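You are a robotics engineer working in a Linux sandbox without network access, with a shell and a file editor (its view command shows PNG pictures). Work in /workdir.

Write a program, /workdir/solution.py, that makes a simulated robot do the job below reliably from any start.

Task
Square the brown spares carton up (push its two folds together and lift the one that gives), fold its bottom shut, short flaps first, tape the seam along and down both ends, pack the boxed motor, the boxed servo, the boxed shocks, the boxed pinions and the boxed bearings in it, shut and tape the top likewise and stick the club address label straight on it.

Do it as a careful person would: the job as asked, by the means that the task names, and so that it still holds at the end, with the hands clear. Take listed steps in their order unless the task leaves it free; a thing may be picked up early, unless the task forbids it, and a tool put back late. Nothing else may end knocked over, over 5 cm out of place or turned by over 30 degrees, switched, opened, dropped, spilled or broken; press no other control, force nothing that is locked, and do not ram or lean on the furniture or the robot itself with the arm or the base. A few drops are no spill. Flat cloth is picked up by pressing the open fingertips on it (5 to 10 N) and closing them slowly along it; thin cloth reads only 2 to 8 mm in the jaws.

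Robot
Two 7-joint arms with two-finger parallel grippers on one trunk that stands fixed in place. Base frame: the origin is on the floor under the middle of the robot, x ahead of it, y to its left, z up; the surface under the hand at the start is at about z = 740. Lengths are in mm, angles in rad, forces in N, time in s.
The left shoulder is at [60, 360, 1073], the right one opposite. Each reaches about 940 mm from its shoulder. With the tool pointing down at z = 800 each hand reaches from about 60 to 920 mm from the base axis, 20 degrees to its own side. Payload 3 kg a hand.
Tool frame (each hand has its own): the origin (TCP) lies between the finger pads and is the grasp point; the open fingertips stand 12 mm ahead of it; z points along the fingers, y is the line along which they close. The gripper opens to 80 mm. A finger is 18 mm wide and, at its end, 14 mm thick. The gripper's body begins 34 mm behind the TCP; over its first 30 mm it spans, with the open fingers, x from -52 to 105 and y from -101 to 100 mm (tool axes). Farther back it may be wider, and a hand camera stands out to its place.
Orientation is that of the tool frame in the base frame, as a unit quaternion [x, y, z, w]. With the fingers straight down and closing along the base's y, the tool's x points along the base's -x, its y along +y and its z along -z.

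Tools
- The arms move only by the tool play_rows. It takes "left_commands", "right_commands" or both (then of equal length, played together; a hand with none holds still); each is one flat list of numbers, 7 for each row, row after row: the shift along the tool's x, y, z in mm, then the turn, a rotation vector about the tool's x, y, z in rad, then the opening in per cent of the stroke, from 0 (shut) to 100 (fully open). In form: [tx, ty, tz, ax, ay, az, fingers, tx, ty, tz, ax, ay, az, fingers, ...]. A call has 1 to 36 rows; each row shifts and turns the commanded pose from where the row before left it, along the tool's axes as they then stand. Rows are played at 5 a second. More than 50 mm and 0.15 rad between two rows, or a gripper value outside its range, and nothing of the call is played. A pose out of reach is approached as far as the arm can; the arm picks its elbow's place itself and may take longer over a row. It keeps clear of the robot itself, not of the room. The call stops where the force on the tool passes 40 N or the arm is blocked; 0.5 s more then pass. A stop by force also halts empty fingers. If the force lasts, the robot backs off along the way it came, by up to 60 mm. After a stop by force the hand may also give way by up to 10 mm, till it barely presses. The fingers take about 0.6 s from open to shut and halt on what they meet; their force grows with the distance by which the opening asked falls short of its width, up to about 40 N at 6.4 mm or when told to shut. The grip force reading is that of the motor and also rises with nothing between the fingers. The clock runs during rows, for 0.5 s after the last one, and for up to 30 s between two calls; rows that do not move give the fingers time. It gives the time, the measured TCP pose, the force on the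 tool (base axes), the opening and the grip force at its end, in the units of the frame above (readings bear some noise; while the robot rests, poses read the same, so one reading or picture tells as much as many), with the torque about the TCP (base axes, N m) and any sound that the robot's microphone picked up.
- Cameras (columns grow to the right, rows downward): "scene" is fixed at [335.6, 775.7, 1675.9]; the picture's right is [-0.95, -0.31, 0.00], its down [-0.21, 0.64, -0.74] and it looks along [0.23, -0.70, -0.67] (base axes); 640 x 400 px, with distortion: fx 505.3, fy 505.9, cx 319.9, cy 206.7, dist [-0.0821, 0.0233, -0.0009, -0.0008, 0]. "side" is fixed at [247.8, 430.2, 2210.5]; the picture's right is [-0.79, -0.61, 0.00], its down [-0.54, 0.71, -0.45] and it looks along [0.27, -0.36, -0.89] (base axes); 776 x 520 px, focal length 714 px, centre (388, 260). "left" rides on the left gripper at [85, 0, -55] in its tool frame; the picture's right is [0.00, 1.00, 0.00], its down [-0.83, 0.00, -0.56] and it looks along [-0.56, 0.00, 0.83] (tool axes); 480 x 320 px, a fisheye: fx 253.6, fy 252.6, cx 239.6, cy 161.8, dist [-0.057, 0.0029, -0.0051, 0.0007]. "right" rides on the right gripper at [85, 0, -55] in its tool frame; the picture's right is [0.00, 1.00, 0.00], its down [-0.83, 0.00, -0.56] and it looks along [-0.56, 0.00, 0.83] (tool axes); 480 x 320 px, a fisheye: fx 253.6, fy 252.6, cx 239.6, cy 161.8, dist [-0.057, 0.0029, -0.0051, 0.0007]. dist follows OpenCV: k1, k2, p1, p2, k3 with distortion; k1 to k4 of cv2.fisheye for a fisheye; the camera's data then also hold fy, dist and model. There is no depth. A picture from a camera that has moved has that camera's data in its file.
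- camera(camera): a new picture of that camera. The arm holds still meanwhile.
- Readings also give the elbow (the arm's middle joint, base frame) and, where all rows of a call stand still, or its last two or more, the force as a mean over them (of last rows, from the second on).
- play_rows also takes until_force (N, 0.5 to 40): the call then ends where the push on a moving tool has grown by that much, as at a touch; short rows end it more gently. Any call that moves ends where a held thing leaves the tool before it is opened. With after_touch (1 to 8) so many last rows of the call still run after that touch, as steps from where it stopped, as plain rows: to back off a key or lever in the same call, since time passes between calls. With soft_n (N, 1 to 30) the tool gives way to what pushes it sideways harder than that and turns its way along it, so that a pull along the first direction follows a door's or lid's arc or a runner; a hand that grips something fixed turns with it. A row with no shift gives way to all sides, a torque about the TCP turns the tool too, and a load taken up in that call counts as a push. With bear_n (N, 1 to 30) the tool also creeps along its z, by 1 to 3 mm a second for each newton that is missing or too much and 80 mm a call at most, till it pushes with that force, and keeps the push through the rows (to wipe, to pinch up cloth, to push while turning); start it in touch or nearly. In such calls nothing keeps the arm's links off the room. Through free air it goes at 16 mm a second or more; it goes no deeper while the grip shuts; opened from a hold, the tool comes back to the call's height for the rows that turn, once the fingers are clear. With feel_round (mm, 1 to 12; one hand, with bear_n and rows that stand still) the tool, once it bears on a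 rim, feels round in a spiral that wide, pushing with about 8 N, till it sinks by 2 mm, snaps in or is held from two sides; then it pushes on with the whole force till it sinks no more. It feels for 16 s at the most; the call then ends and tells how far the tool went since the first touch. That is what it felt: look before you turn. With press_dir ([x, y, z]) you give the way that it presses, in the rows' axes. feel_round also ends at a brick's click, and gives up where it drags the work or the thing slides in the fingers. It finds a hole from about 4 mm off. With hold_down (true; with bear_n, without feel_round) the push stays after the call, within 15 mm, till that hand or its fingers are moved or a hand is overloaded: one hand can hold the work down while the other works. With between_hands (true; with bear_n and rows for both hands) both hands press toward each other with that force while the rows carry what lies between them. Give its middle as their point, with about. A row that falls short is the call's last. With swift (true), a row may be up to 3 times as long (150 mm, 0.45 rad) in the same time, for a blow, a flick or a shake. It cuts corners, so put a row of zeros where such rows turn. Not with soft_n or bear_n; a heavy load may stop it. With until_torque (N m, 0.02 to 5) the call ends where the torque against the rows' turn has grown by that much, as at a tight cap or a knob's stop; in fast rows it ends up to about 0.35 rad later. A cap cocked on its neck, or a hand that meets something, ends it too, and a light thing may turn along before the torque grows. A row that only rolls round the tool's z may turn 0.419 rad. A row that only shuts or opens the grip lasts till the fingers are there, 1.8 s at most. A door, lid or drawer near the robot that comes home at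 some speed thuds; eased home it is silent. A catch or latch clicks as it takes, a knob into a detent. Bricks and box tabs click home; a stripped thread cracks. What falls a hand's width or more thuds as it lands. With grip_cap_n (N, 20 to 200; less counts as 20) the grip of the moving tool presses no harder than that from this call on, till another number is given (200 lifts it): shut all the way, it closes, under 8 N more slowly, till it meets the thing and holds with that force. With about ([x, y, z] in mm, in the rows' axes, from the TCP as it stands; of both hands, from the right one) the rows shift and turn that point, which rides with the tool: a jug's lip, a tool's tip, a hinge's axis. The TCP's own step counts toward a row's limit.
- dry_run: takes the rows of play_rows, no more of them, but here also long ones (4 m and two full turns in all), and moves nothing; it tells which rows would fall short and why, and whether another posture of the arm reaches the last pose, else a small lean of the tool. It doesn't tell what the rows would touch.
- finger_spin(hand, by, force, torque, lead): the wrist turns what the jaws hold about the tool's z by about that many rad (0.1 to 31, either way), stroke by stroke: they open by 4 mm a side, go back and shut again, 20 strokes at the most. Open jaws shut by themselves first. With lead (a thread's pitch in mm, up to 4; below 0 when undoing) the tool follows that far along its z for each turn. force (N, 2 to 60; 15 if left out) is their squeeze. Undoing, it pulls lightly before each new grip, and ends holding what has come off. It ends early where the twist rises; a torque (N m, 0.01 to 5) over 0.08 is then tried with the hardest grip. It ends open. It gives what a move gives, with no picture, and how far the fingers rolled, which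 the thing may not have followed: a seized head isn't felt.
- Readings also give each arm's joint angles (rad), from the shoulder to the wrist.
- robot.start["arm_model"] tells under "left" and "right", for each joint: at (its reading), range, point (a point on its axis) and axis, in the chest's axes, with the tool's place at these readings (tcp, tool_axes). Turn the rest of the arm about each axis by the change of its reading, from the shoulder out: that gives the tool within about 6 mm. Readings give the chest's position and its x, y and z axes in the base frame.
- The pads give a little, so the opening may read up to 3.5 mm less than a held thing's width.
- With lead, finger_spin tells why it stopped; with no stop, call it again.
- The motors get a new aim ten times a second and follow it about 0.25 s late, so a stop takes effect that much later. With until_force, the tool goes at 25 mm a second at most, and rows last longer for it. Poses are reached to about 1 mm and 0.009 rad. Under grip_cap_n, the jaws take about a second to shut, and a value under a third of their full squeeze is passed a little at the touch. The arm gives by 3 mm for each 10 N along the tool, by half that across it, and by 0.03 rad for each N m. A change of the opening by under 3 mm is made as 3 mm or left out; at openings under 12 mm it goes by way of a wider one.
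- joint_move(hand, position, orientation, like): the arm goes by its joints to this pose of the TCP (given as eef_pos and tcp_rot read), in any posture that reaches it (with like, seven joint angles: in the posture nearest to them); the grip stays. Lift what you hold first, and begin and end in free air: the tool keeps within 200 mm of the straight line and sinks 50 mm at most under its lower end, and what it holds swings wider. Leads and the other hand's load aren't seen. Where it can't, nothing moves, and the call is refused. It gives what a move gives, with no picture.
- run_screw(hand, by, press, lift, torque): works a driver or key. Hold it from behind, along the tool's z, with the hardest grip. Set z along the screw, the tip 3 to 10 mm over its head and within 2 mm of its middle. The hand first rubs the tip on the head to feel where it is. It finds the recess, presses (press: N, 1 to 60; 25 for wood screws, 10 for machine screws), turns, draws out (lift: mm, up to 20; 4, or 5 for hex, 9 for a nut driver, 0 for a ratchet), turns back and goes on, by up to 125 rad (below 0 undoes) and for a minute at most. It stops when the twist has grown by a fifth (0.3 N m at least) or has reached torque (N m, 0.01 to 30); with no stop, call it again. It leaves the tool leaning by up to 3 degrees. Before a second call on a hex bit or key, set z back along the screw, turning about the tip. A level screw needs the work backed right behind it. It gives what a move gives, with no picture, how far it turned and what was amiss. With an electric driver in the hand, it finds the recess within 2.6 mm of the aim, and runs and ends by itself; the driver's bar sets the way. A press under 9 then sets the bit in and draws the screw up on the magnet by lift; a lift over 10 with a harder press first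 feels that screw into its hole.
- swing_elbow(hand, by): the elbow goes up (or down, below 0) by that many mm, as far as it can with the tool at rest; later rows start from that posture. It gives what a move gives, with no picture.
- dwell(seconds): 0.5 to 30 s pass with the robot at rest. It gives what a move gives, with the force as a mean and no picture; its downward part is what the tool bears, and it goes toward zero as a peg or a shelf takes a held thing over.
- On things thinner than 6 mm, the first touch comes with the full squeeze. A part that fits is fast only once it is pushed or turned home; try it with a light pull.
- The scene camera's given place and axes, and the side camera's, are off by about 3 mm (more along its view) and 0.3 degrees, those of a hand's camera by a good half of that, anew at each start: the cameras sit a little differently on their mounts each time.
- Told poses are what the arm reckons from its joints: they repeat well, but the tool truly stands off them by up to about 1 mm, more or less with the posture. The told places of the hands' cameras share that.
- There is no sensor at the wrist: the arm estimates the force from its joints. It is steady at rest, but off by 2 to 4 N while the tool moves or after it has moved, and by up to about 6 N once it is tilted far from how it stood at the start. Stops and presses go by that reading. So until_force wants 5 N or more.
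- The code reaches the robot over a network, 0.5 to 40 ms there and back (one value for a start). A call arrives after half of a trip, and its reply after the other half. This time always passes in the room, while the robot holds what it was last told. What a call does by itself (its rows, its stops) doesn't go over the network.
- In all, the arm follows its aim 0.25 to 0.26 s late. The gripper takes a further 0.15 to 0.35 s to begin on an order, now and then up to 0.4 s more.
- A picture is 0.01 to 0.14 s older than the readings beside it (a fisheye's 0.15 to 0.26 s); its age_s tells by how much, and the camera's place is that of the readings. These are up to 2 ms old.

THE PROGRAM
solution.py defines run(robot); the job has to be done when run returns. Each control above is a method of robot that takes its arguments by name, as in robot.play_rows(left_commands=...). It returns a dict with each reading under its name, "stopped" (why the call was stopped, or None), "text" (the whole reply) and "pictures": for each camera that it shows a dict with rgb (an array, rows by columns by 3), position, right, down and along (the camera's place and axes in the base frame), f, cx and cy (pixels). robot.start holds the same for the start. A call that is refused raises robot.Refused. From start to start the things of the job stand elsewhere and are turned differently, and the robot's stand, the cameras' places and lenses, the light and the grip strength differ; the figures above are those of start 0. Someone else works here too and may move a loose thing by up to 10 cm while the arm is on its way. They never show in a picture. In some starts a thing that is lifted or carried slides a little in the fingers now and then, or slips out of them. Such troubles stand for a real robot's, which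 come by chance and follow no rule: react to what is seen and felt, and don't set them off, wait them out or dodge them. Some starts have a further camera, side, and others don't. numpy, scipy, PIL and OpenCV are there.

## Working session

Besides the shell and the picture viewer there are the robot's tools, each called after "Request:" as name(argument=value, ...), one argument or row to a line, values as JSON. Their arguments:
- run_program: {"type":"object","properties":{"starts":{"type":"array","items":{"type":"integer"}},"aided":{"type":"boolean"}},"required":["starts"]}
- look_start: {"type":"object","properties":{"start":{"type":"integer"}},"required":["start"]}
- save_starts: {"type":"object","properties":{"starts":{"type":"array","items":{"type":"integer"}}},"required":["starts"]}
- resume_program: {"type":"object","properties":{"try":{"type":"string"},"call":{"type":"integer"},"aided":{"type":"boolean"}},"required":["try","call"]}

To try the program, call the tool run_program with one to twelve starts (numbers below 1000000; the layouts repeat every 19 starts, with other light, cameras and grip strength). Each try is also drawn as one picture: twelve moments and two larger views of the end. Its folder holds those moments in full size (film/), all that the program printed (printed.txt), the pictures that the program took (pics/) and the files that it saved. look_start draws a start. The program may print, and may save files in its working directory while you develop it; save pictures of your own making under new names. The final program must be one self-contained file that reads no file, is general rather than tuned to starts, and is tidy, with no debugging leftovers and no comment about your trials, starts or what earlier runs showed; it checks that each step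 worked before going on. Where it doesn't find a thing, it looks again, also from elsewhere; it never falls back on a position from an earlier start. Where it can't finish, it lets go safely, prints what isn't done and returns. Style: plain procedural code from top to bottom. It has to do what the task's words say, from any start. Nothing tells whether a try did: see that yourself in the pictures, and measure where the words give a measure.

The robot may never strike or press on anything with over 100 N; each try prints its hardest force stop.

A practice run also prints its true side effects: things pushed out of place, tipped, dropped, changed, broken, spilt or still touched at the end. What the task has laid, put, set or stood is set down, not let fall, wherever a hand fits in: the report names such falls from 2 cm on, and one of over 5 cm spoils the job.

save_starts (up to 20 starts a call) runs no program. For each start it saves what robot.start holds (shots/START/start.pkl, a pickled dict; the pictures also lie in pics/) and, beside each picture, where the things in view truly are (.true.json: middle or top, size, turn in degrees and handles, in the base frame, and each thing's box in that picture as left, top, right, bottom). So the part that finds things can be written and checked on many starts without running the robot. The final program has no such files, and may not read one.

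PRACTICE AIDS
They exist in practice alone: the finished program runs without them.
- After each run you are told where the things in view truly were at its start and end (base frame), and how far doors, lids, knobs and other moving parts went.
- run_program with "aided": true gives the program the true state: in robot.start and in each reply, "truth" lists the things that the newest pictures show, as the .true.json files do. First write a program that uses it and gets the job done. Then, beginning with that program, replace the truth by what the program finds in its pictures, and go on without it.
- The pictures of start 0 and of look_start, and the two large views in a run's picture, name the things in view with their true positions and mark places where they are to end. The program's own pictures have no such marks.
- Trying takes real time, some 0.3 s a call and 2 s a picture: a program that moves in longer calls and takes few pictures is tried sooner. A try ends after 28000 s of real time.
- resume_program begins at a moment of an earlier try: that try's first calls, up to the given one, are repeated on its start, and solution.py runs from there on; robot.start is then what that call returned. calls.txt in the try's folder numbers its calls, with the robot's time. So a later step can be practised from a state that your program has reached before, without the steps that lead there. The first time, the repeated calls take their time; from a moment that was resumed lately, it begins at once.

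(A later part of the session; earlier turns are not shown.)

View /workdir/v/s0_scene.png

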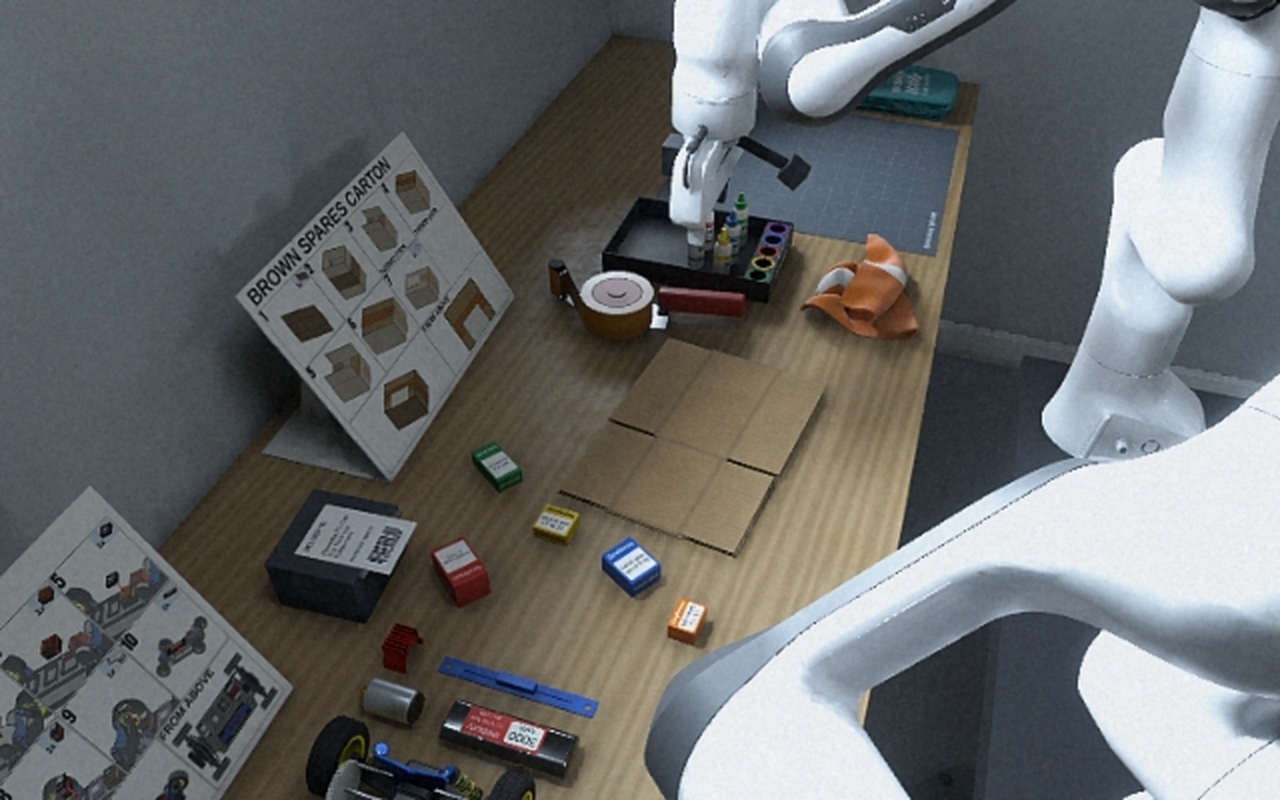

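View /workdir/v/s0_side.png

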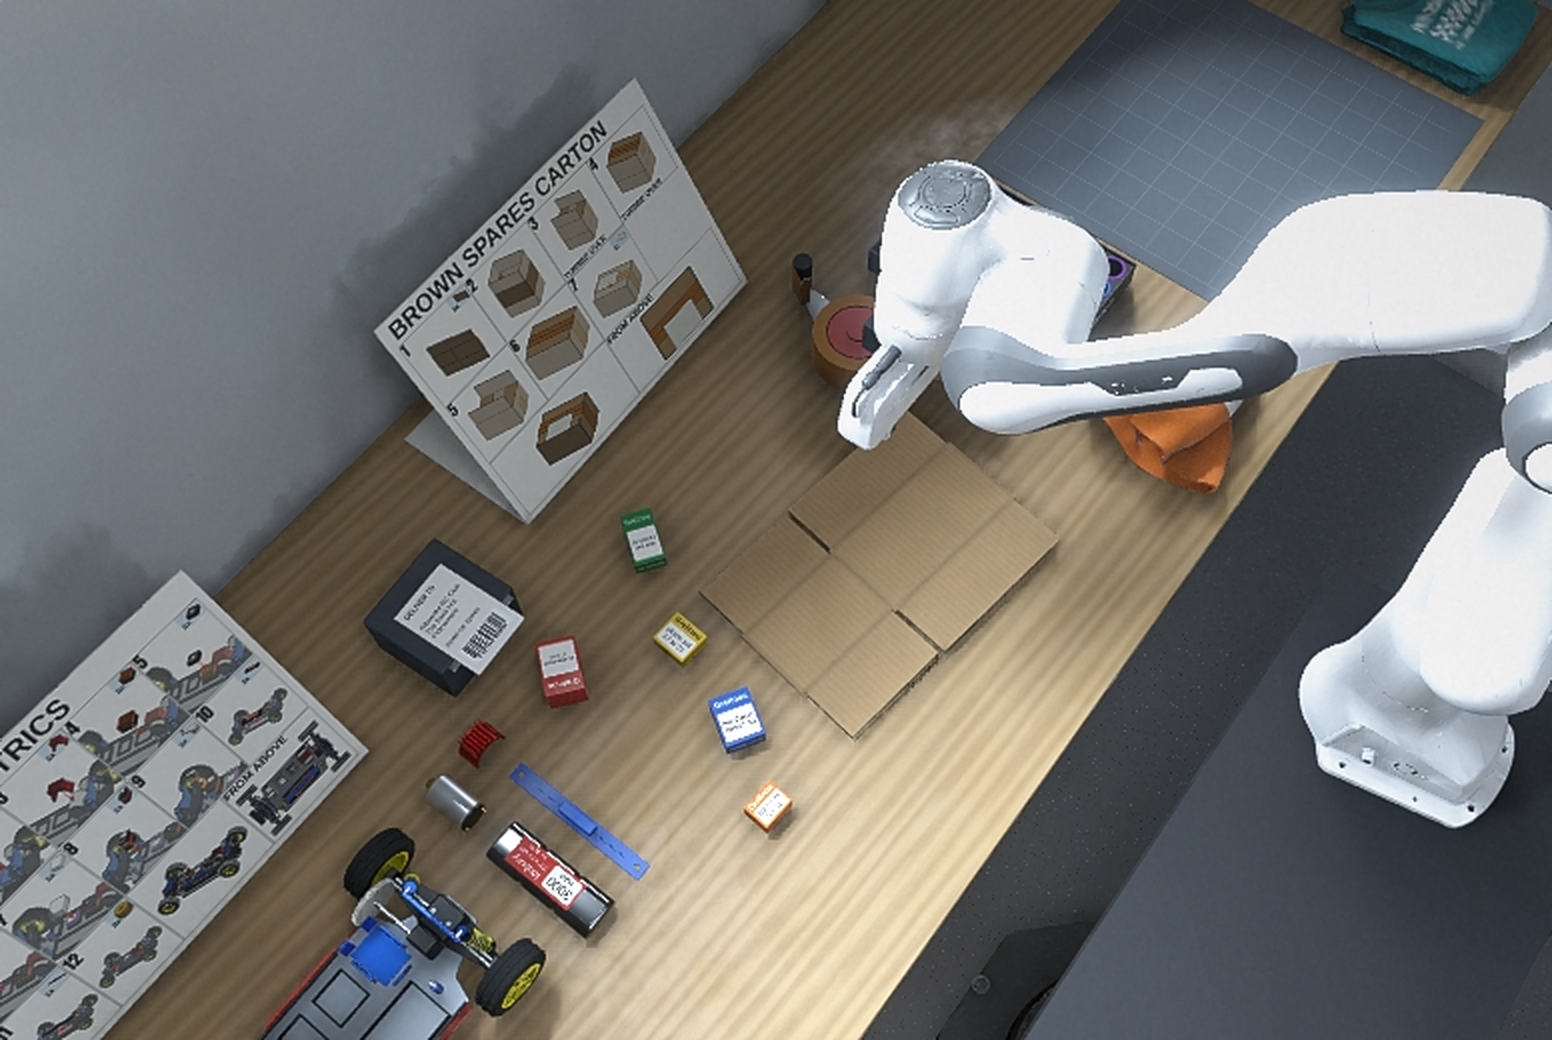

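View /workdir/v/s0_right.png

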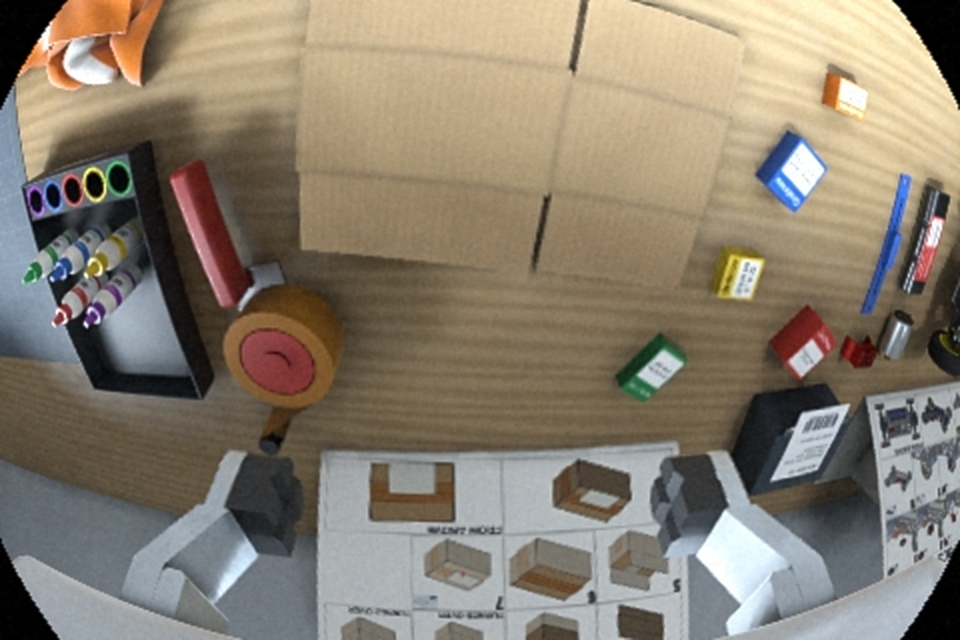

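```bash
cd /workdir; python3 -c "
from PIL import Image, ImageDraw
import os
for k,(a,b) in enumerate([(0,6),(6,12),(12,19)]):
    W=Image.new('RGB',(640*3,400*3 if b-a>6 else 800))
    for j,i in enumerate(range(a,b)):
        im=Image.open(f'shots/{i}/pics/000_scene.png').convert('RGB'); ImageDraw.Draw(im).text((5,5),str(i),fill=(255,255,0))
        W.paste(im,((j%3)*640,(j//3)*400))
    W.save(f'v/m{k}.png')
"
python3 -c "
import json,pickle
for i in range(19):
    s=pickle.load(open(f'/workdir/shots/{i}/start.pkl','rb'))
    d=json.load(open(f'/workdir/shots/{i}/pics/000_scene.true.json'))
    print(i, s['left_eef_pos'], s['right_eef_pos'], s['chest position'], list(s['pictures']), s['pictures']['scene']['position'], s['pictures']['scene']['rgb'].shape, s['pictures']['right']['rgb'].shape)
    for t in d['things']:
        if 'size' in t and 'thumb' not in t['name']: print('    ',t['name'],t.get('centre',t.get('top')),t['size'],t['yaw'],t.get('tilt'))
"
```

```text
0 [372.3, 640.5, 1019.6] [579.4, -203.1, 1068.7] [-0.1, 0.1, 1073.1] ['scene', 'right', 'left', 'side'] [ 335.6  775.7 1675.9] (400, 640, 3) (320, 480, 3)
     brown spares carton [579.0, -102.0, 742.0] [200.0, 101.0, 4.0] -98.0 0
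     boxed motor [764.0, 147.0, 760.0] [42.0, 62.0, 40.0] 52.0 0
     brown spares carton inside [535.0, -96.0, 813.0] [188.0, 128.0] -98.0 None
     boxed servo [583.0, 72.0, 753.0] [44.0, 56.0, 26.0] -121.0 0
     boxed shocks [799.0, -30.0, 751.0] [36.0, 66.0, 22.0] -124.0 0
     boxed pinions [690.0, 38.0, 750.0] [44.0, 40.0, 20.0] 177.0 0
     boxed bearings [499.0, 125.0, 752.0] [40.0, 32.0, 24.0] -94.0 0
     club address label [870.0, 179.0, 815.0] [76.0, 114.0, 0.0] -86.0 0
1 [532.3, 193.1, 1030.5] [625.6, -256.9, 1018.3] [-0.1, 0.1, 1073.0] ['scene', 'right', 'left', 'side'] [ 502.1 -753.1 1435.2] (400, 640, 3) (320, 480, 3)
     brown spares carton [635.0, -105.0, 742.0] [200.0, 101.0, 4.0] -107.0 0
     boxed motor [542.0, 87.0, 760.0] [42.0, 62.0, 40.0] 178.0 0
     brown spares carton inside [593.0, -92.0, 813.0] [188.0, 128.0] -107.0 None
     boxed servo [447.0, -71.0, 753.0] [44.0, 56.0, 26.0] 19.0 0
     boxed shocks [624.0, 132.0, 751.0] [36.0, 66.0, 22.0] -9.0 0
     boxed pinions [626.0, 51.0, 750.0] [44.0, 40.0, 20.0] -87.0 0
     boxed bearings [703.0, 95.0, 752.0] [40.0, 32.0, 24.0] 158.0 0
     club address label [821.0, 106.0, 815.0] [76.0, 114.0, 0.0] -69.0 0
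     long stick pack [578.0, 269.0, 752.0] [135.0, 47.0, 24.0] 0.0 0
     blue battery strap [598.0, 205.0, 747.0] [178.0, 20.0, 14.0] 0.0 0
2 [467.5, 233.5, 1008.9] [605.3, -222.3, 1030.9] [-0.1, 0.1, 1073.1] ['scene', 'right', 'left', 'side'] [ 300.1 -575.9 1544.9] (400, 640, 3) (320, 480, 3)
     brown spares carton [654.0, -77.0, 742.0] [200.0, 101.0, 4.0] -65.0 0
     boxed motor [528.0, 183.0, 760.0] [42.0, 62.0, 40.0] -124.0 0
     brown spares carton inside [614.0, -96.0, 813.0] [188.0, 128.0] -65.0 None
     boxed servo [663.0, 193.0, 753.0] [44.0, 56.0, 26.0] -178.0 0
     boxed shocks [735.0, 174.0, 751.0] [36.0, 66.0, 22.0] 165.0 0
     boxed pinions [642.0, 82.0, 750.0] [44.0, 40.0, 20.0] -119.0 0
     boxed bearings [776.0, 84.0, 752.0] [40.0, 32.0, 24.0] -52.0 0
     club address label [853.0, 204.0, 815.0] [76.0, 114.0, 0.0] -99.0 0
     long stick pack [628.0, 319.0, 752.0] [135.0, 47.0, 24.0] 0.0 0
     blue battery strap [648.0, 255.0, 747.0] [178.0, 20.0, 14.0] 0.0 0
3 [547.3, 291.9, 1073.9] [501.8, -135.8, 1018.5] [-0.1, -0.0, 1072.9] ['scene', 'right', 'left', 'side'] [ 474.9 -661.1 1513.3] (400, 640, 3) (320, 480, 3)
     brown spares carton [704.0, -37.0, 742.0] [200.0, 101.0, 4.0] -72.0 0
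     boxed motor [558.0, 111.0, 760.0] [42.0, 62.0, 40.0] -130.0 0
     brown spares carton inside [662.0, -51.0, 813.0] [188.0, 128.0] -72.0 None
     boxed servo [643.0, 198.0, 753.0] [44.0, 56.0, 26.0] -155.0 0
     boxed shocks [727.0, 207.0, 751.0] [36.0, 66.0, 22.0] -70.0 0
     boxed pinions [810.0, 234.0, 750.0] [44.0, 40.0, 20.0] -40.0 0
     boxed bearings [758.0, 112.0, 752.0] [40.0, 32.0, 24.0] 106.0 0
     club address label [931.0, 237.0, 815.0] [76.0, 114.0, 0.0] -117.0 0
     long stick pack [678.0, 369.0, 752.0] [135.0, 47.0, 24.0] 0.0 0
     blue battery strap [698.0, 305.0, 747.0] [178.0, 20.0, 14.0] 0.0 0
4 [678.6, 144.9, 997.1] [542.9, -307.2, 1004.7] [-0.1, 0.0, 1073.0] ['scene', 'right', 'left', 'side'] [  344.4 -1041.7  1657.4] (400, 640, 3) (320, 480, 3)
     brown spares carton [534.0, -210.0, 742.0] [200.0, 101.0, 4.0] -148.0 0
     boxed motor [716.0, 96.0, 760.0] [42.0, 62.0, 40.0] -164.0 0
     brown spares carton inside [510.0, -172.0, 813.0] [188.0, 128.0] -148.0 None
     boxed servo [504.0, 136.0, 753.0] [44.0, 56.0, 26.0] 170.0 0
     boxed shocks [737.0, -132.0, 751.0] [36.0, 66.0, 22.0] 163.0 0
     boxed pinions [615.0, -50.0, 750.0] [44.0, 40.0, 20.0] 137.0 0
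     boxed bearings [468.0, -44.0, 752.0] [40.0, 32.0, 24.0] 70.0 0
     club address label [824.0, 111.0, 815.0] [76.0, 114.0, 0.0] -73.0 0
     red finned motor clamp [732.0, 207.0, 757.0] [44.0, 26.0, 34.0] -90.0 0
     silver buggy motor [712.0, 271.0, 758.0] [64.0, 36.0, 36.0] 0.0 0
     blue battery strap [598.0, 205.0, 747.0] [178.0, 20.0, 14.0] 0.0 0
     label feeder [848.0, 119.0, 777.0] [120.0, 118.0, 75.0] -73.0 0
5 [551.2, 208.1, 1032.0] [477.4, -233.7, 1066.2] [0.1, -0.2, 1073.2] ['scene', 'right', 'left', 'side'] [ 382.9 -735.9 1411.2] (400, 640, 3) (320, 480, 3)
     boxed motor [590.0, 178.0, 760.0] [42.0, 62.0, 40.0] 47.0 0
     brown spares carton inside [597.0, -45.0, 813.0] [188.0, 128.0] -156.0 None
     boxed servo [493.0, 48.0, 753.0] [44.0, 56.0, 26.0] -78.0 0
     boxed shocks [732.0, 63.0, 751.0] [36.0, 66.0, 22.0] 36.0 0
     boxed pinions [610.0, 102.0, 750.0] [44.0, 40.0, 20.0] -93.0 0
     boxed bearings [410.0, 19.0, 752.0] [40.0, 32.0, 24.0] -55.0 0
     club address label [817.0, 186.0, 815.0] [76.0, 114.0, 0.0] -97.0 0
     blue battery strap [598.0, 255.0, 747.0] [178.0, 20.0, 14.0] 0.0 0
     long stick pack [578.0, 319.0, 752.0] [135.0, 47.0, 24.0] 0.0 0
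     red finned motor clamp [732.0, 257.0, 757.0] [44.0, 26.0, 34.0] -90.0 0
     silver buggy motor [712.0, 321.0, 758.0] [64.0, 36.0, 36.0] 0.0 0
6 [585.3, 311.3, 1026.8] [475.1, -240.8, 1048.0] [-0.1, -0.1, 1073.0] ['scene', 'right', 'left', 'side'] [ 539.6 -599.4 1593.9] (400, 640, 3) (320, 480, 3)
     brown spares carton [641.0, -80.0, 742.0] [200.0, 101.0, 4.0] -78.0 0
     boxed motor [519.0, 142.0, 760.0] [42.0, 62.0, 40.0] 39.0 0
     brown spares carton inside [597.0, -90.0, 813.0] [188.0, 128.0] -78.0 None
     boxed servo [512.0, 43.0, 753.0] [44.0, 56.0, 26.0] 109.0 0
     boxed shocks [655.0, 166.0, 751.0] [36.0, 66.0, 22.0] -78.0 0
     boxed pinions [695.0, 87.0, 750.0] [44.0, 40.0, 20.0] -89.0 0
     boxed bearings [634.0, 76.0, 752.0] [40.0, 32.0, 24.0] 177.0 0
     club address label [857.0, 144.0, 815.0] [76.0, 114.0, 0.0] -88.0 0
     long stick pack [628.0, 319.0, 752.0] [135.0, 47.0, 24.0] 0.0 0
     blue battery strap [648.0, 255.0, 747.0] [178.0, 20.0, 14.0] 0.0 0
     silver buggy motor [762.0, 321.0, 758.0] [64.0, 36.0, 36.0] 0.0 0
     red finned motor clamp [782.0, 257.0, 757.0] [44.0, 26.0, 34.0] -90.0 0
7 [590.3, 223.8, 1084.4] [603.6, -250.6, 1020.7] [-0.0, -0.0, 1073.1] ['scene', 'right', 'left', 'side'] [ 146.5  545.4 1324.1] (400, 640, 3) (320, 480, 3)
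     brown spares carton [607.0, -143.0, 742.0] [200.0, 101.0, 4.0] -76.0 0
     boxed motor [498.0, 145.0, 760.0] [42.0, 62.0, 40.0] -74.0 0
     brown spares carton inside [563.0, -153.0, 813.0] [188.0, 128.0] -76.0 None
     boxed servo [676.0, 45.0, 753.0] [44.0, 56.0, 26.0] 9.0 0
     boxed shocks [709.0, 120.0, 751.0] [36.0, 66.0, 22.0] -93.0 0
     boxed pinions [523.0, 13.0, 750.0] [44.0, 40.0, 20.0] -152.0 0
     boxed bearings [799.0, -31.0, 752.0] [40.0, 32.0, 24.0] 171.0 0
     club address label [816.0, 144.0, 815.0] [76.0, 114.0, 0.0] -94.0 0
8 [546.9, 174.8, 1084.7] [632.3, -227.4, 997.7] [-0.1, 0.2, 1073.0] ['scene', 'right', 'left', 'side'] [ 355.2 -992.2 1715.5] (400, 640, 3) (320, 480, 3)
     brown spares carton [549.0, -82.0, 742.0] [200.0, 101.0, 4.0] -92.0 0
     boxed motor [483.0, 188.0, 760.0] [42.0, 62.0, 40.0] 128.0 0
     brown spares carton inside [504.0, -81.0, 813.0] [188.0, 128.0] -92.0 None
     boxed servo [605.0, 142.0, 753.0] [44.0, 56.0, 26.0] -39.0 0
     boxed shocks [710.0, 103.0, 751.0] [36.0, 66.0, 22.0] 34.0 0
     boxed pinions [419.0, 65.0, 750.0] [44.0, 40.0, 20.0] -47.0 0
     boxed bearings [762.0, -72.0, 752.0] [40.0, 32.0, 24.0] -163.0 0
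     club address label [848.0, 153.0, 815.0] [76.0, 114.0, 0.0] -89.0 0
     red tape gun [674.0, -398.0, 769.0] [307.0, 125.0, 58.0] 10.0 0
9 [597.1, 153.7, 1081.5] [428.3, -305.6, 1049.9] [0.0, -0.1, 1073.0] ['scene', 'right', 'left', 'side'] [ 456.6 -740.6 1495.9] (400, 640, 3) (320, 480, 3)
     boxed motor [610.0, 8.0, 760.0] [42.0, 62.0, 40.0] -67.0 0
     brown spares carton inside [588.0, -202.0, 813.0] [188.0, 128.0] -145.0 None
     boxed servo [677.0, 86.0, 753.0] [44.0, 56.0, 26.0] -75.0 0
     boxed shocks [428.0, 19.0, 751.0] [36.0, 66.0, 22.0] -86.0 0
     boxed pinions [787.0, -48.0, 750.0] [44.0, 40.0, 20.0] 72.0 0
     boxed bearings [703.0, -5.0, 752.0] [40.0, 32.0, 24.0] 173.0 0
     club address label [849.0, 87.0, 815.0] [76.0, 114.0, 0.0] -89.0 0
     long stick pack [628.0, 219.0, 752.0] [135.0, 47.0, 24.0] 0.0 0
     blue battery strap [648.0, 155.0, 747.0] [178.0, 20.0, 14.0] 0.0 0
10 [509.0, 160.3, 1028.8] [531.0, -302.2, 1047.8] [-0.0, 0.1, 1072.9] ['scene', 'right', 'left', 'side'] [  190.  -1102.9  1515.3] (400, 640, 3) (320, 480, 3)
     brown spares carton [553.0, -124.0, 742.0] [200.0, 101.0, 4.0] -63.0 0
     boxed motor [727.0, 60.0, 760.0] [42.0, 62.0, 40.0] 171.0 0
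     brown spares carton inside [514.0, -144.0, 813.0] [188.0, 128.0] -63.0 None
     boxed servo [440.0, 106.0, 753.0] [44.0, 56.0, 26.0] -46.0 0
     boxed shocks [598.0, 118.0, 751.0] [36.0, 66.0, 22.0] 62.0 0
     boxed pinions [520.0, 60.0, 750.0] [44.0, 40.0, 20.0] 74.0 0
     boxed bearings [832.0, -16.0, 752.0] [40.0, 32.0, 24.0] 159.0 0
     club address label [824.0, 118.0, 815.0] [76.0, 114.0, 0.0] -69.0 0
     blue battery strap [598.0, 205.0, 747.0] [178.0, 20.0, 14.0] 0.0 0
     long stick pack [578.0, 269.0, 752.0] [135.0, 47.0, 24.0] 0.0 0
     red tape gun [614.0, -438.0, 769.0] [307.0, 125.0, 58.0] 10.0 0
11 [668.6, 149.8, 992.7] [468.8, -377.6, 1044.4] [-0.0, 0.1, 1073.0] ['scene', 'right', 'left', 'side'] [ 405.8 -848.8 1440.7] (400, 640, 3) (320, 480, 3)
     brown spares carton [520.0, -183.0, 742.0] [200.0, 101.0, 4.0] -107.0 0
     boxed motor [691.0, -31.0, 760.0] [42.0, 62.0, 40.0] -114.0 0
     brown spares carton inside [477.0, -170.0, 813.0] [188.0, 128.0] -107.0 None
     boxed servo [441.0, 39.0, 753.0] [44.0, 56.0, 26.0] 172.0 0
     boxed shocks [717.0, -211.0, 751.0] [36.0, 66.0, 22.0] -28.0 0
     boxed pinions [598.0, -18.0, 750.0] [44.0, 40.0, 20.0] -13.0 0
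     boxed bearings [811.0, -107.0, 752.0] [40.0, 32.0, 24.0] 22.0 0
     club address label [836.0, 22.0, 815.0] [76.0, 114.0, 0.0] -74.0 0
     silver buggy motor [712.0, 171.0, 758.0] [64.0, 36.0, 36.0] 0.0 0
     red finned motor clamp [732.0, 107.0, 757.0] [44.0, 26.0, 34.0] -90.0 0
     long stick pack [578.0, 169.0, 752.0] [135.0, 47.0, 24.0] 0.0 0
     blue battery strap [598.0, 105.0, 747.0] [178.0, 20.0, 14.0] 0.0 0
12 [564.1, 236.6, 986.8] [605.5, -226.1, 1000.9] [0.0, 0.2, 1073.2] ['scene', 'right', 'left', 'side'] [ 266.8 -661.5 1486.4] (400, 640, 3) (320, 480, 3)
     brown spares carton [681.0, -139.0, 742.0] [200.0, 101.0, 4.0] -108.0 0
     boxed motor [520.0, 135.0, 760.0] [42.0, 62.0, 40.0] 173.0 0
     brown spares carton inside [638.0, -126.0, 814.0] [188.0, 128.0] -108.0 None
     boxed servo [515.0, 45.0, 753.0] [44.0, 56.0, 26.0] -65.0 0
     boxed shocks [425.0, 120.0, 751.0] [36.0, 66.0, 22.0] 14.0 0
     boxed pinions [621.0, 33.0, 750.0] [44.0, 40.0, 20.0] -18.0 0
     boxed bearings [711.0, 80.0, 752.0] [40.0, 32.0, 24.0] 127.0 0
     club address label [825.0, 138.0, 815.0] [76.0, 114.0, 0.0] -87.0 0
     long stick pack [578.0, 269.0, 752.0] [135.0, 47.0, 24.0] 0.0 0
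     blue battery strap [598.0, 205.0, 747.0] [178.0, 20.0, 14.0] 0.0 0
13 [535.8, 346.4, 1068.8] [617.3, -247.5, 1075.1] [-0.0, 0.1, 1073.0] ['scene', 'right', 'left', 'side'] [  37.5 -871.3 1489.3] (400, 640, 3) (320, 480, 3)
     brown spares carton [617.0, 10.0, 742.0] [200.0, 101.0, 4.0] -54.0 0
     boxed motor [679.0, 224.0, 760.0] [42.0, 62.0, 40.0] 166.0 0
     brown spares carton inside [581.0, -16.0, 813.0] [188.0, 128.0] -54.0 None
     boxed servo [783.0, 115.0, 753.0] [44.0, 56.0, 26.0] -28.0 0
     boxed shocks [833.0, 205.0, 751.0] [36.0, 66.0, 22.0] -139.0 0
     boxed pinions [832.0, 33.0, 750.0] [44.0, 40.0, 20.0] 174.0 0
     boxed bearings [507.0, 160.0, 752.0] [40.0, 32.0, 24.0] -79.0 0
     club address label [931.0, 213.0, 815.0] [76.0, 114.0, 0.0] -77.0 0
     red tape gun [726.0, -307.0, 769.0] [307.0, 125.0, 58.0] 7.0 0
     long stick pack [678.0, 369.0, 752.0] [135.0, 47.0, 24.0] 0.0 0
     blue battery strap [698.0, 305.0, 747.0] [178.0, 20.0, 14.0] 0.0 0
     yellow capped oil [686.0, -482.0, 791.0] [26.0, 26.0, 95.0] -90.0 0
14 [629.4, 187.3, 1050.8] [495.4, -334.9, 1078.5] [-0.1, -0.0, 1072.9] ['scene', 'right', 'left', 'side'] [ 287.4 -789.1 1378.6] (400, 640, 3) (320, 480, 3)
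     brown spares carton [595.0, -179.0, 742.0] [200.0, 101.0, 4.0] -102.0 0
     boxed motor [651.0, 67.0, 760.0] [42.0, 62.0, 40.0] 166.0 0
     brown spares carton inside [552.0, -170.0, 813.0] [188.0, 128.0] -102.0 None
     boxed servo [446.0, -32.0, 753.0] [44.0, 56.0, 26.0] -113.0 0
     boxed shocks [681.0, -21.0, 751.0] [36.0, 66.0, 22.0] 115.0 0
     boxed pinions [583.0, -11.0, 750.0] [44.0, 40.0, 20.0] -76.0 0
     boxed bearings [759.0, -115.0, 752.0] [40.0, 32.0, 24.0] 88.0 0
     club address label [806.0, 46.0, 815.0] [76.0, 114.0, 0.0] -87.0 0
     silver buggy motor [712.0, 221.0, 758.0] [64.0, 36.0, 36.0] 0.0 0
     long stick pack [578.0, 219.0, 752.0] [135.0, 47.0, 24.0] 0.0 0
     red finned motor clamp [732.0, 157.0, 757.0] [44.0, 26.0, 34.0] -90.0 0
     blue battery strap [598.0, 155.0, 747.0] [178.0, 20.0, 14.0] 0.0 0
15 [486.7, 265.4, 1061.5] [562.2, -244.6, 1069.4] [-0.1, -0.1, 1073.0] ['scene', 'right', 'left', 'side'] [  29.  -619.2 1338.7] (400, 640, 3) (320, 480, 3)
     boxed motor [652.0, 113.0, 760.0] [42.0, 62.0, 40.0] -123.0 0
     brown spares carton inside [514.0, 4.0, 813.0] [188.0, 128.0] 163.0 None
     boxed servo [551.0, 191.0, 753.0] [44.0, 56.0, 26.0] -69.0 0
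     boxed shocks [409.0, 191.0, 751.0] [36.0, 66.0, 22.0] 15.0 0
     boxed pinions [674.0, -18.0, 750.0] [44.0, 40.0, 20.0] 155.0 0
     boxed bearings [706.0, -174.0, 752.0] [40.0, 32.0, 24.0] 137.0 0
     club address label [802.0, 149.0, 815.0] [76.0, 114.0, 0.0] -92.0 0
     long stick pack [578.0, 319.0, 752.0] [135.0, 47.0, 24.0] 0.0 0
     blue battery strap [598.0, 255.0, 747.0] [178.0, 20.0, 14.0] 0.0 0
     red tape gun [649.0, -368.0, 769.0] [307.0, 125.0, 58.0] 13.0 0
16 [509.9, 209.1, 1045.7] [486.8, -186.6, 986.9] [0.1, -0.0, 1073.1] ['scene', 'right', 'left', 'side'] [-134.7 1553.8 2080.5] (400, 640, 3) (320, 480, 3)
     brown spares carton [601.0, -69.0, 742.0] [200.0, 101.0, 4.0] -77.0 0
     boxed motor [566.0, 165.0, 760.0] [42.0, 62.0, 40.0] -83.0 0
     brown spares carton inside [557.0, -79.0, 813.0] [188.0, 128.0] -77.0 None
     boxed servo [479.0, 73.0, 753.0] [44.0, 56.0, 26.0] 162.0 0
     boxed shocks [441.0, 202.0, 751.0] [36.0, 66.0, 22.0] -61.0 0
     boxed pinions [582.0, 81.0, 750.0] [44.0, 40.0, 20.0] -78.0 0
     boxed bearings [648.0, 80.0, 752.0] [40.0, 32.0, 24.0] 15.0 0
     club address label [807.0, 199.0, 815.0] [76.0, 114.0, 0.0] -101.0 0
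     blue battery strap [598.0, 255.0, 747.0] [178.0, 20.0, 14.0] 0.0 0
     long stick pack [578.0, 319.0, 752.0] [135.0, 47.0, 24.0] 0.0 0
17 [495.2, 200.9, 1012.9] [596.4, -323.1, 1006.7] [-0.1, 0.1, 1072.9] ['scene', 'right', 'left', 'side'] [  232.4 -1020.9  1559.6] (400, 640, 3) (320, 480, 3)
     brown spares carton [639.0, -156.0, 742.0] [200.0, 101.0, 4.0] -116.0 0
     boxed motor [552.0, 57.0, 760.0] [42.0, 62.0, 40.0] -169.0 0
     brown spares carton inside [599.0, -136.0, 813.0] [188.0, 128.0] -116.0 None
     boxed servo [427.0, 53.0, 753.0] [44.0, 56.0, 26.0] 144.0 0
     boxed shocks [427.0, 147.0, 751.0] [36.0, 66.0, 22.0] 110.0 0
     boxed pinions [631.0, 36.0, 750.0] [44.0, 40.0, 20.0] 55.0 0
     boxed bearings [816.0, 30.0, 752.0] [40.0, 32.0, 24.0] -1.0 0
     club address label [824.0, 154.0, 815.0] [76.0, 114.0, 0.0] -109.0 0
     red tape gun [672.0, -440.0, 769.0] [307.0, 125.0, 58.0] 9.0 0
     long stick pack [578.0, 269.0, 752.0] [135.0, 47.0, 24.0] 0.0 0
18 [543.5, 259.6, 989.0] [621.3, -203.7, 1040.5] [-0.0, -0.1, 1073.0] ['scene', 'right', 'left', 'side'] [ 180.2 -679.2 1379.6] (400, 640, 3) (320, 480, 3)
     boxed motor [468.0, 131.0, 760.0] [42.0, 62.0, 40.0] 0.0 0
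     brown spares carton inside [603.0, -23.0, 813.0] [188.0, 128.0] -163.0 None
     boxed servo [573.0, 121.0, 753.0] [44.0, 56.0, 26.0] -104.0 0
     boxed shocks [772.0, 62.0, 751.0] [36.0, 66.0, 22.0] -119.0 0
     boxed pinions [649.0, 137.0, 750.0] [44.0, 40.0, 20.0] 96.0 0
     boxed bearings [832.0, -40.0, 752.0] [40.0, 32.0, 24.0] 56.0 0
     club address label [871.0, 142.0, 815.0] [76.0, 114.0, 0.0] -91.0 0
     long stick pack [628.0, 319.0, 752.0] [135.0, 47.0, 24.0] 0.0 0
     blue battery strap [648.0, 255.0, 747.0] [178.0, 20.0, 14.0] 0.0 0
     silver buggy motor [762.0, 321.0, 758.0] [64.0, 36.0, 36.0] 0.0 0
     red tape gun [713.0, -347.0, 769.0] [307.0, 125.0, 58.0] 3.0 0
```

View /workdir/v/m0.png

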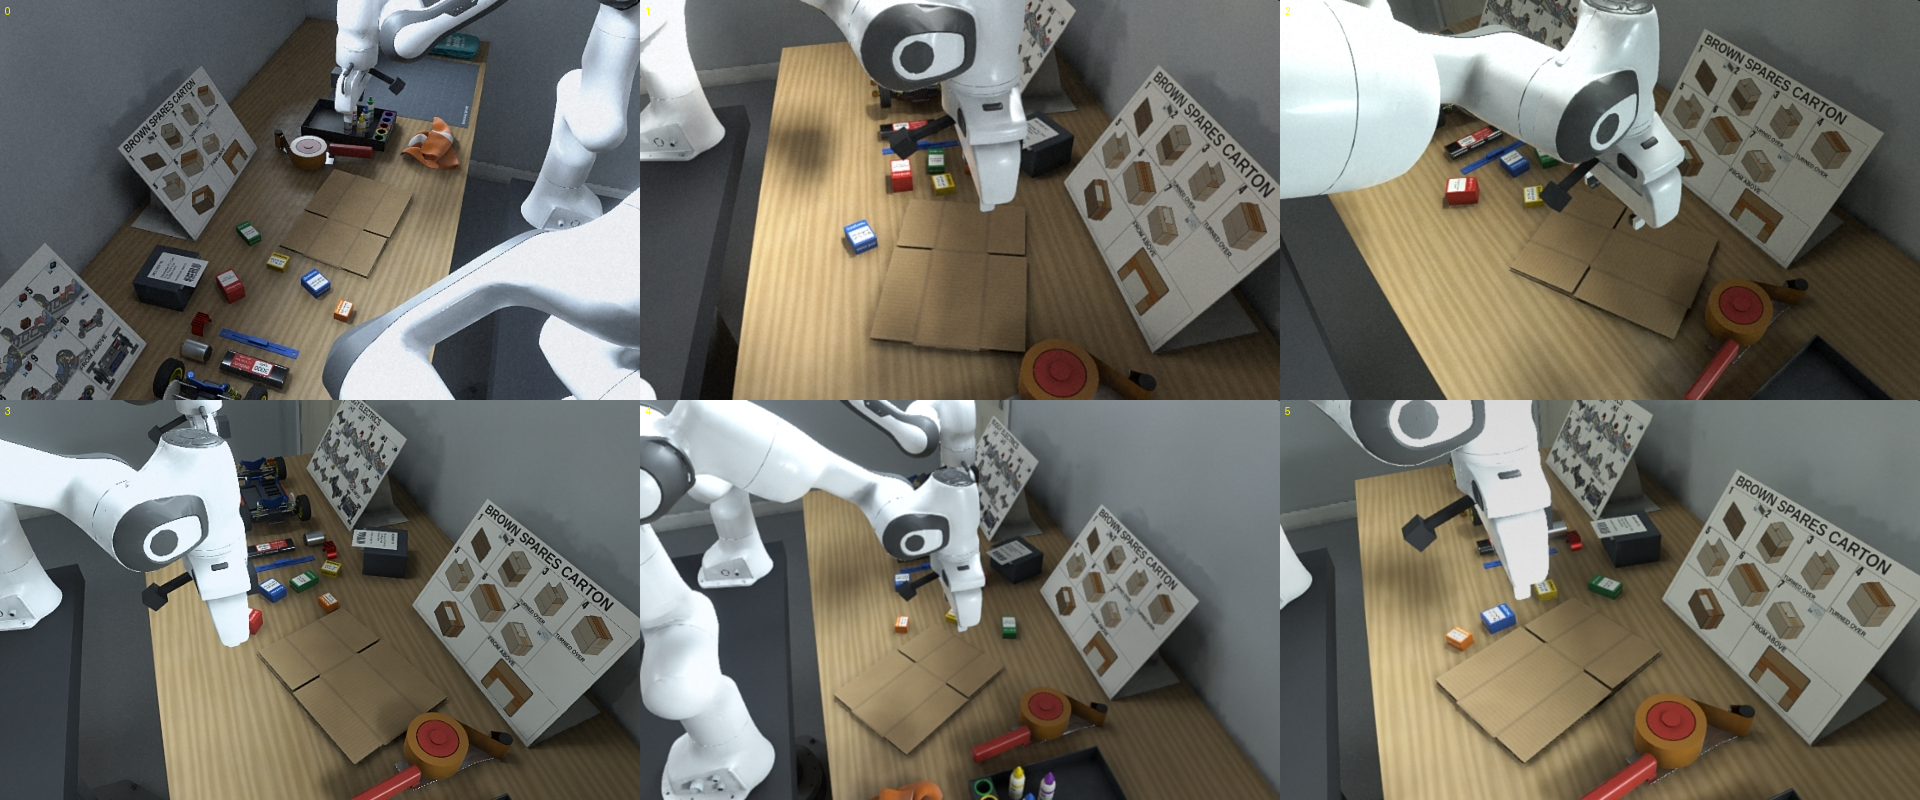

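View /workdir/v/m1.png

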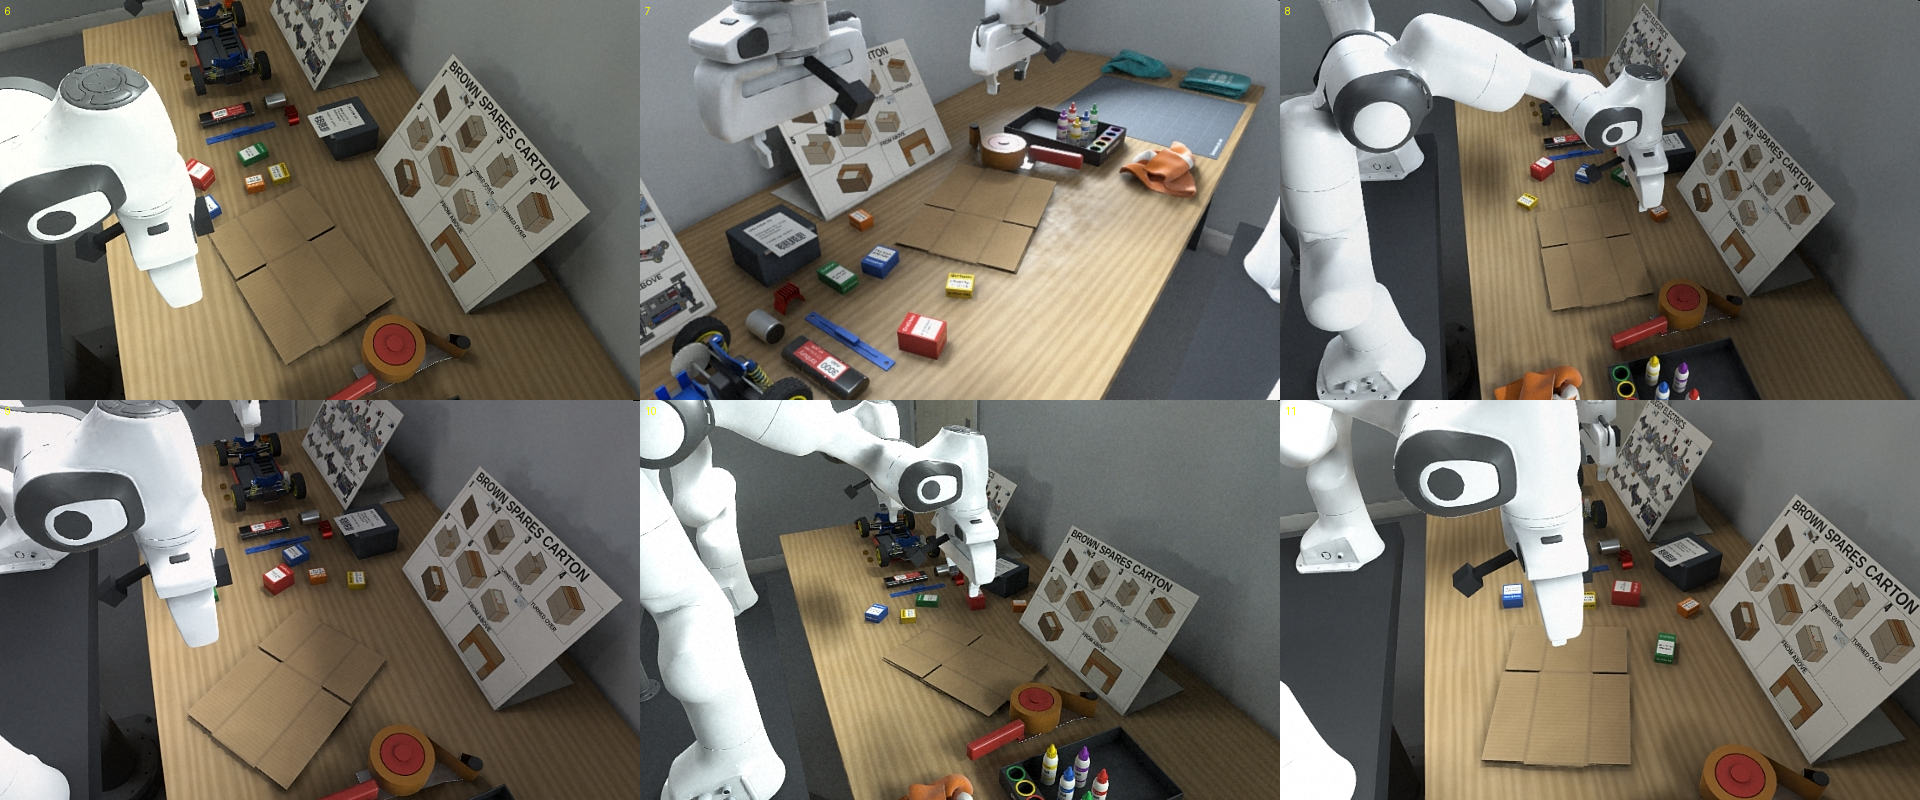

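View /workdir/v/m2.png

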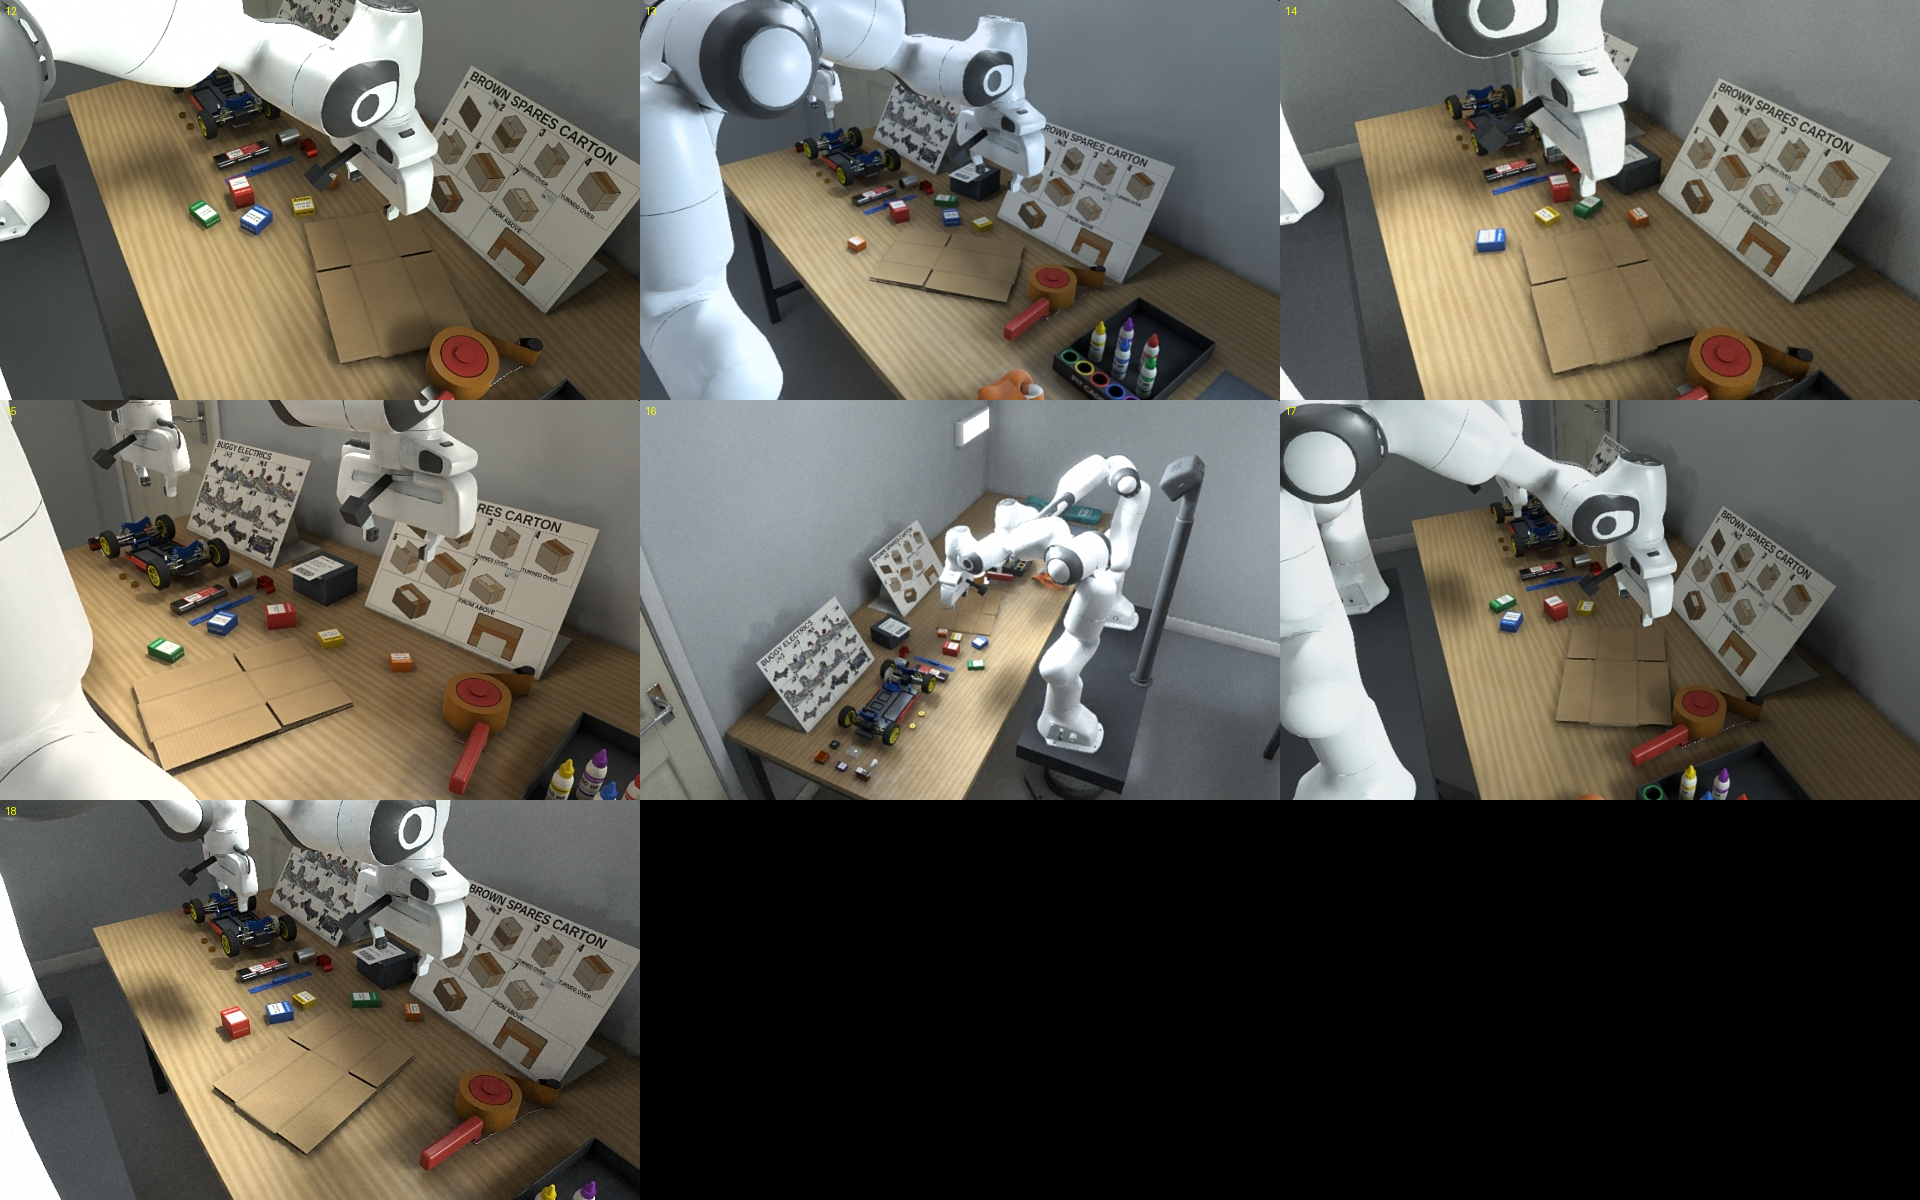

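```bash
cd /workdir; cat > base.py <<'EOF'
import numpy as np
import cv2
from scipy.spatial.transform import Rotation as Rot

X, Y, Z = np.eye(3)
S = {}

def unit(v):
    v = np.asarray(v, float)
    return v / np.linalg.norm(v)

def rot(axis, deg):
    return Rot.from_rotvec(unit(axis) * np.radians(deg)).as_matrix()

def frame(z, y):
    z = unit(z); y = unit(np.asarray(y, float) - z * np.dot(y, z))
    return np.column_stack([np.cross(y, z), y, z])

DOWN = frame(-Z, Y)

def note(r):
    S['r'] = r
    return r

def pose(h):
    r = S['r']
    return np.array(r[h + '_eef_pos'], float), Rot.from_quat(r[h + '_tcp_rot']).as_matrix()

def line(p0, R0, p1, R1, step=45., turn=0.14, n=None):
    rv = Rot.from_matrix(R0.T @ R1).as_rotvec()
    if n is None:
        n = max(1, int(np.ceil(max(np.linalg.norm(p1 - p0) / step, np.linalg.norm(rv) / turn))))
    return [(p0 + (p1 - p0) * k / n, R0 @ Rot.from_rotvec(rv * k / n).as_matrix()) for k in range(1, n + 1)]

def rows(p, R, path, g):
    out = []
    for q, Q in path:
        out += list(R.T @ (q - p)) + list(Rot.from_matrix(R.T @ Q).as_rotvec()) + [g]
        p, R = q, Q
    return [float(v) for v in out]

def move(h, p1, R1, g=100, step=45., **kw):
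    p0, R0 = pose(h)
    path = line(p0, R0, np.array(p1, float), R1, step)
    for i in range(0, len(path), 36):
        p0, R0 = pose(h)
        r = note(S['robot'].play_rows(**{h + '_commands': rows(p0, R0, path[i:i + 36], g)}, **kw))
    return r

def look_from(h, cam, target, up):
    along = unit(np.array(target, float) - cam)
    down = unit(-np.array(up, float) + along * np.dot(up, along))
    right = np.cross(down, along)
    C = np.column_stack([[0, 1, 0], [-0.8271, 0, -0.562], [-0.562, 0, 0.8271]])
    R = np.column_stack([right, down, along]) @ C.T
    R = Rot.from_matrix(R).as_matrix()
    return np.array(cam, float) - R @ [85, 0, -55], R
EOF
cat > exp.py <<'EOF'
def run(robot):
    S['robot'] = robot
    note(robot.start)
    print(robot.start.keys())
    print(robot.start.get('truth'))
    def shot(h, cam, target, up):
        p, R = look_from(h, np.array(cam, float), target, up)
        r = move(h, p, R)
        print(p, r['text'], list(r['pictures']), r.keys())
        r = note(robot.camera(camera=h))
        print(r['text'])
    # poster
    shot('right', [680, -170, 1050], [950, -170, 860], [-1, 0, 0])
    shot('right', [640, -400, 980], [720, -400, 760], [-1, 0, 0])
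    shot('right', [740, -400, 960], [760, -400, 760], [-1, 0, 0])
    shot('right', [700, -270, 930], [720, -400, 760], [-1, 0, 0])
    shot('right', [540, -400, 930], [680, -400, 760], [-1, 0, 0])
    shot('left', [720, 180, 980], [870, 180, 810], [-1, 0, 0])
    shot('right', [450, -150, 1050], [570, -170, 740], [-1, 0, 0])
EOF
cat base.py exp.py > solution.py
```

```text
(no output)
```

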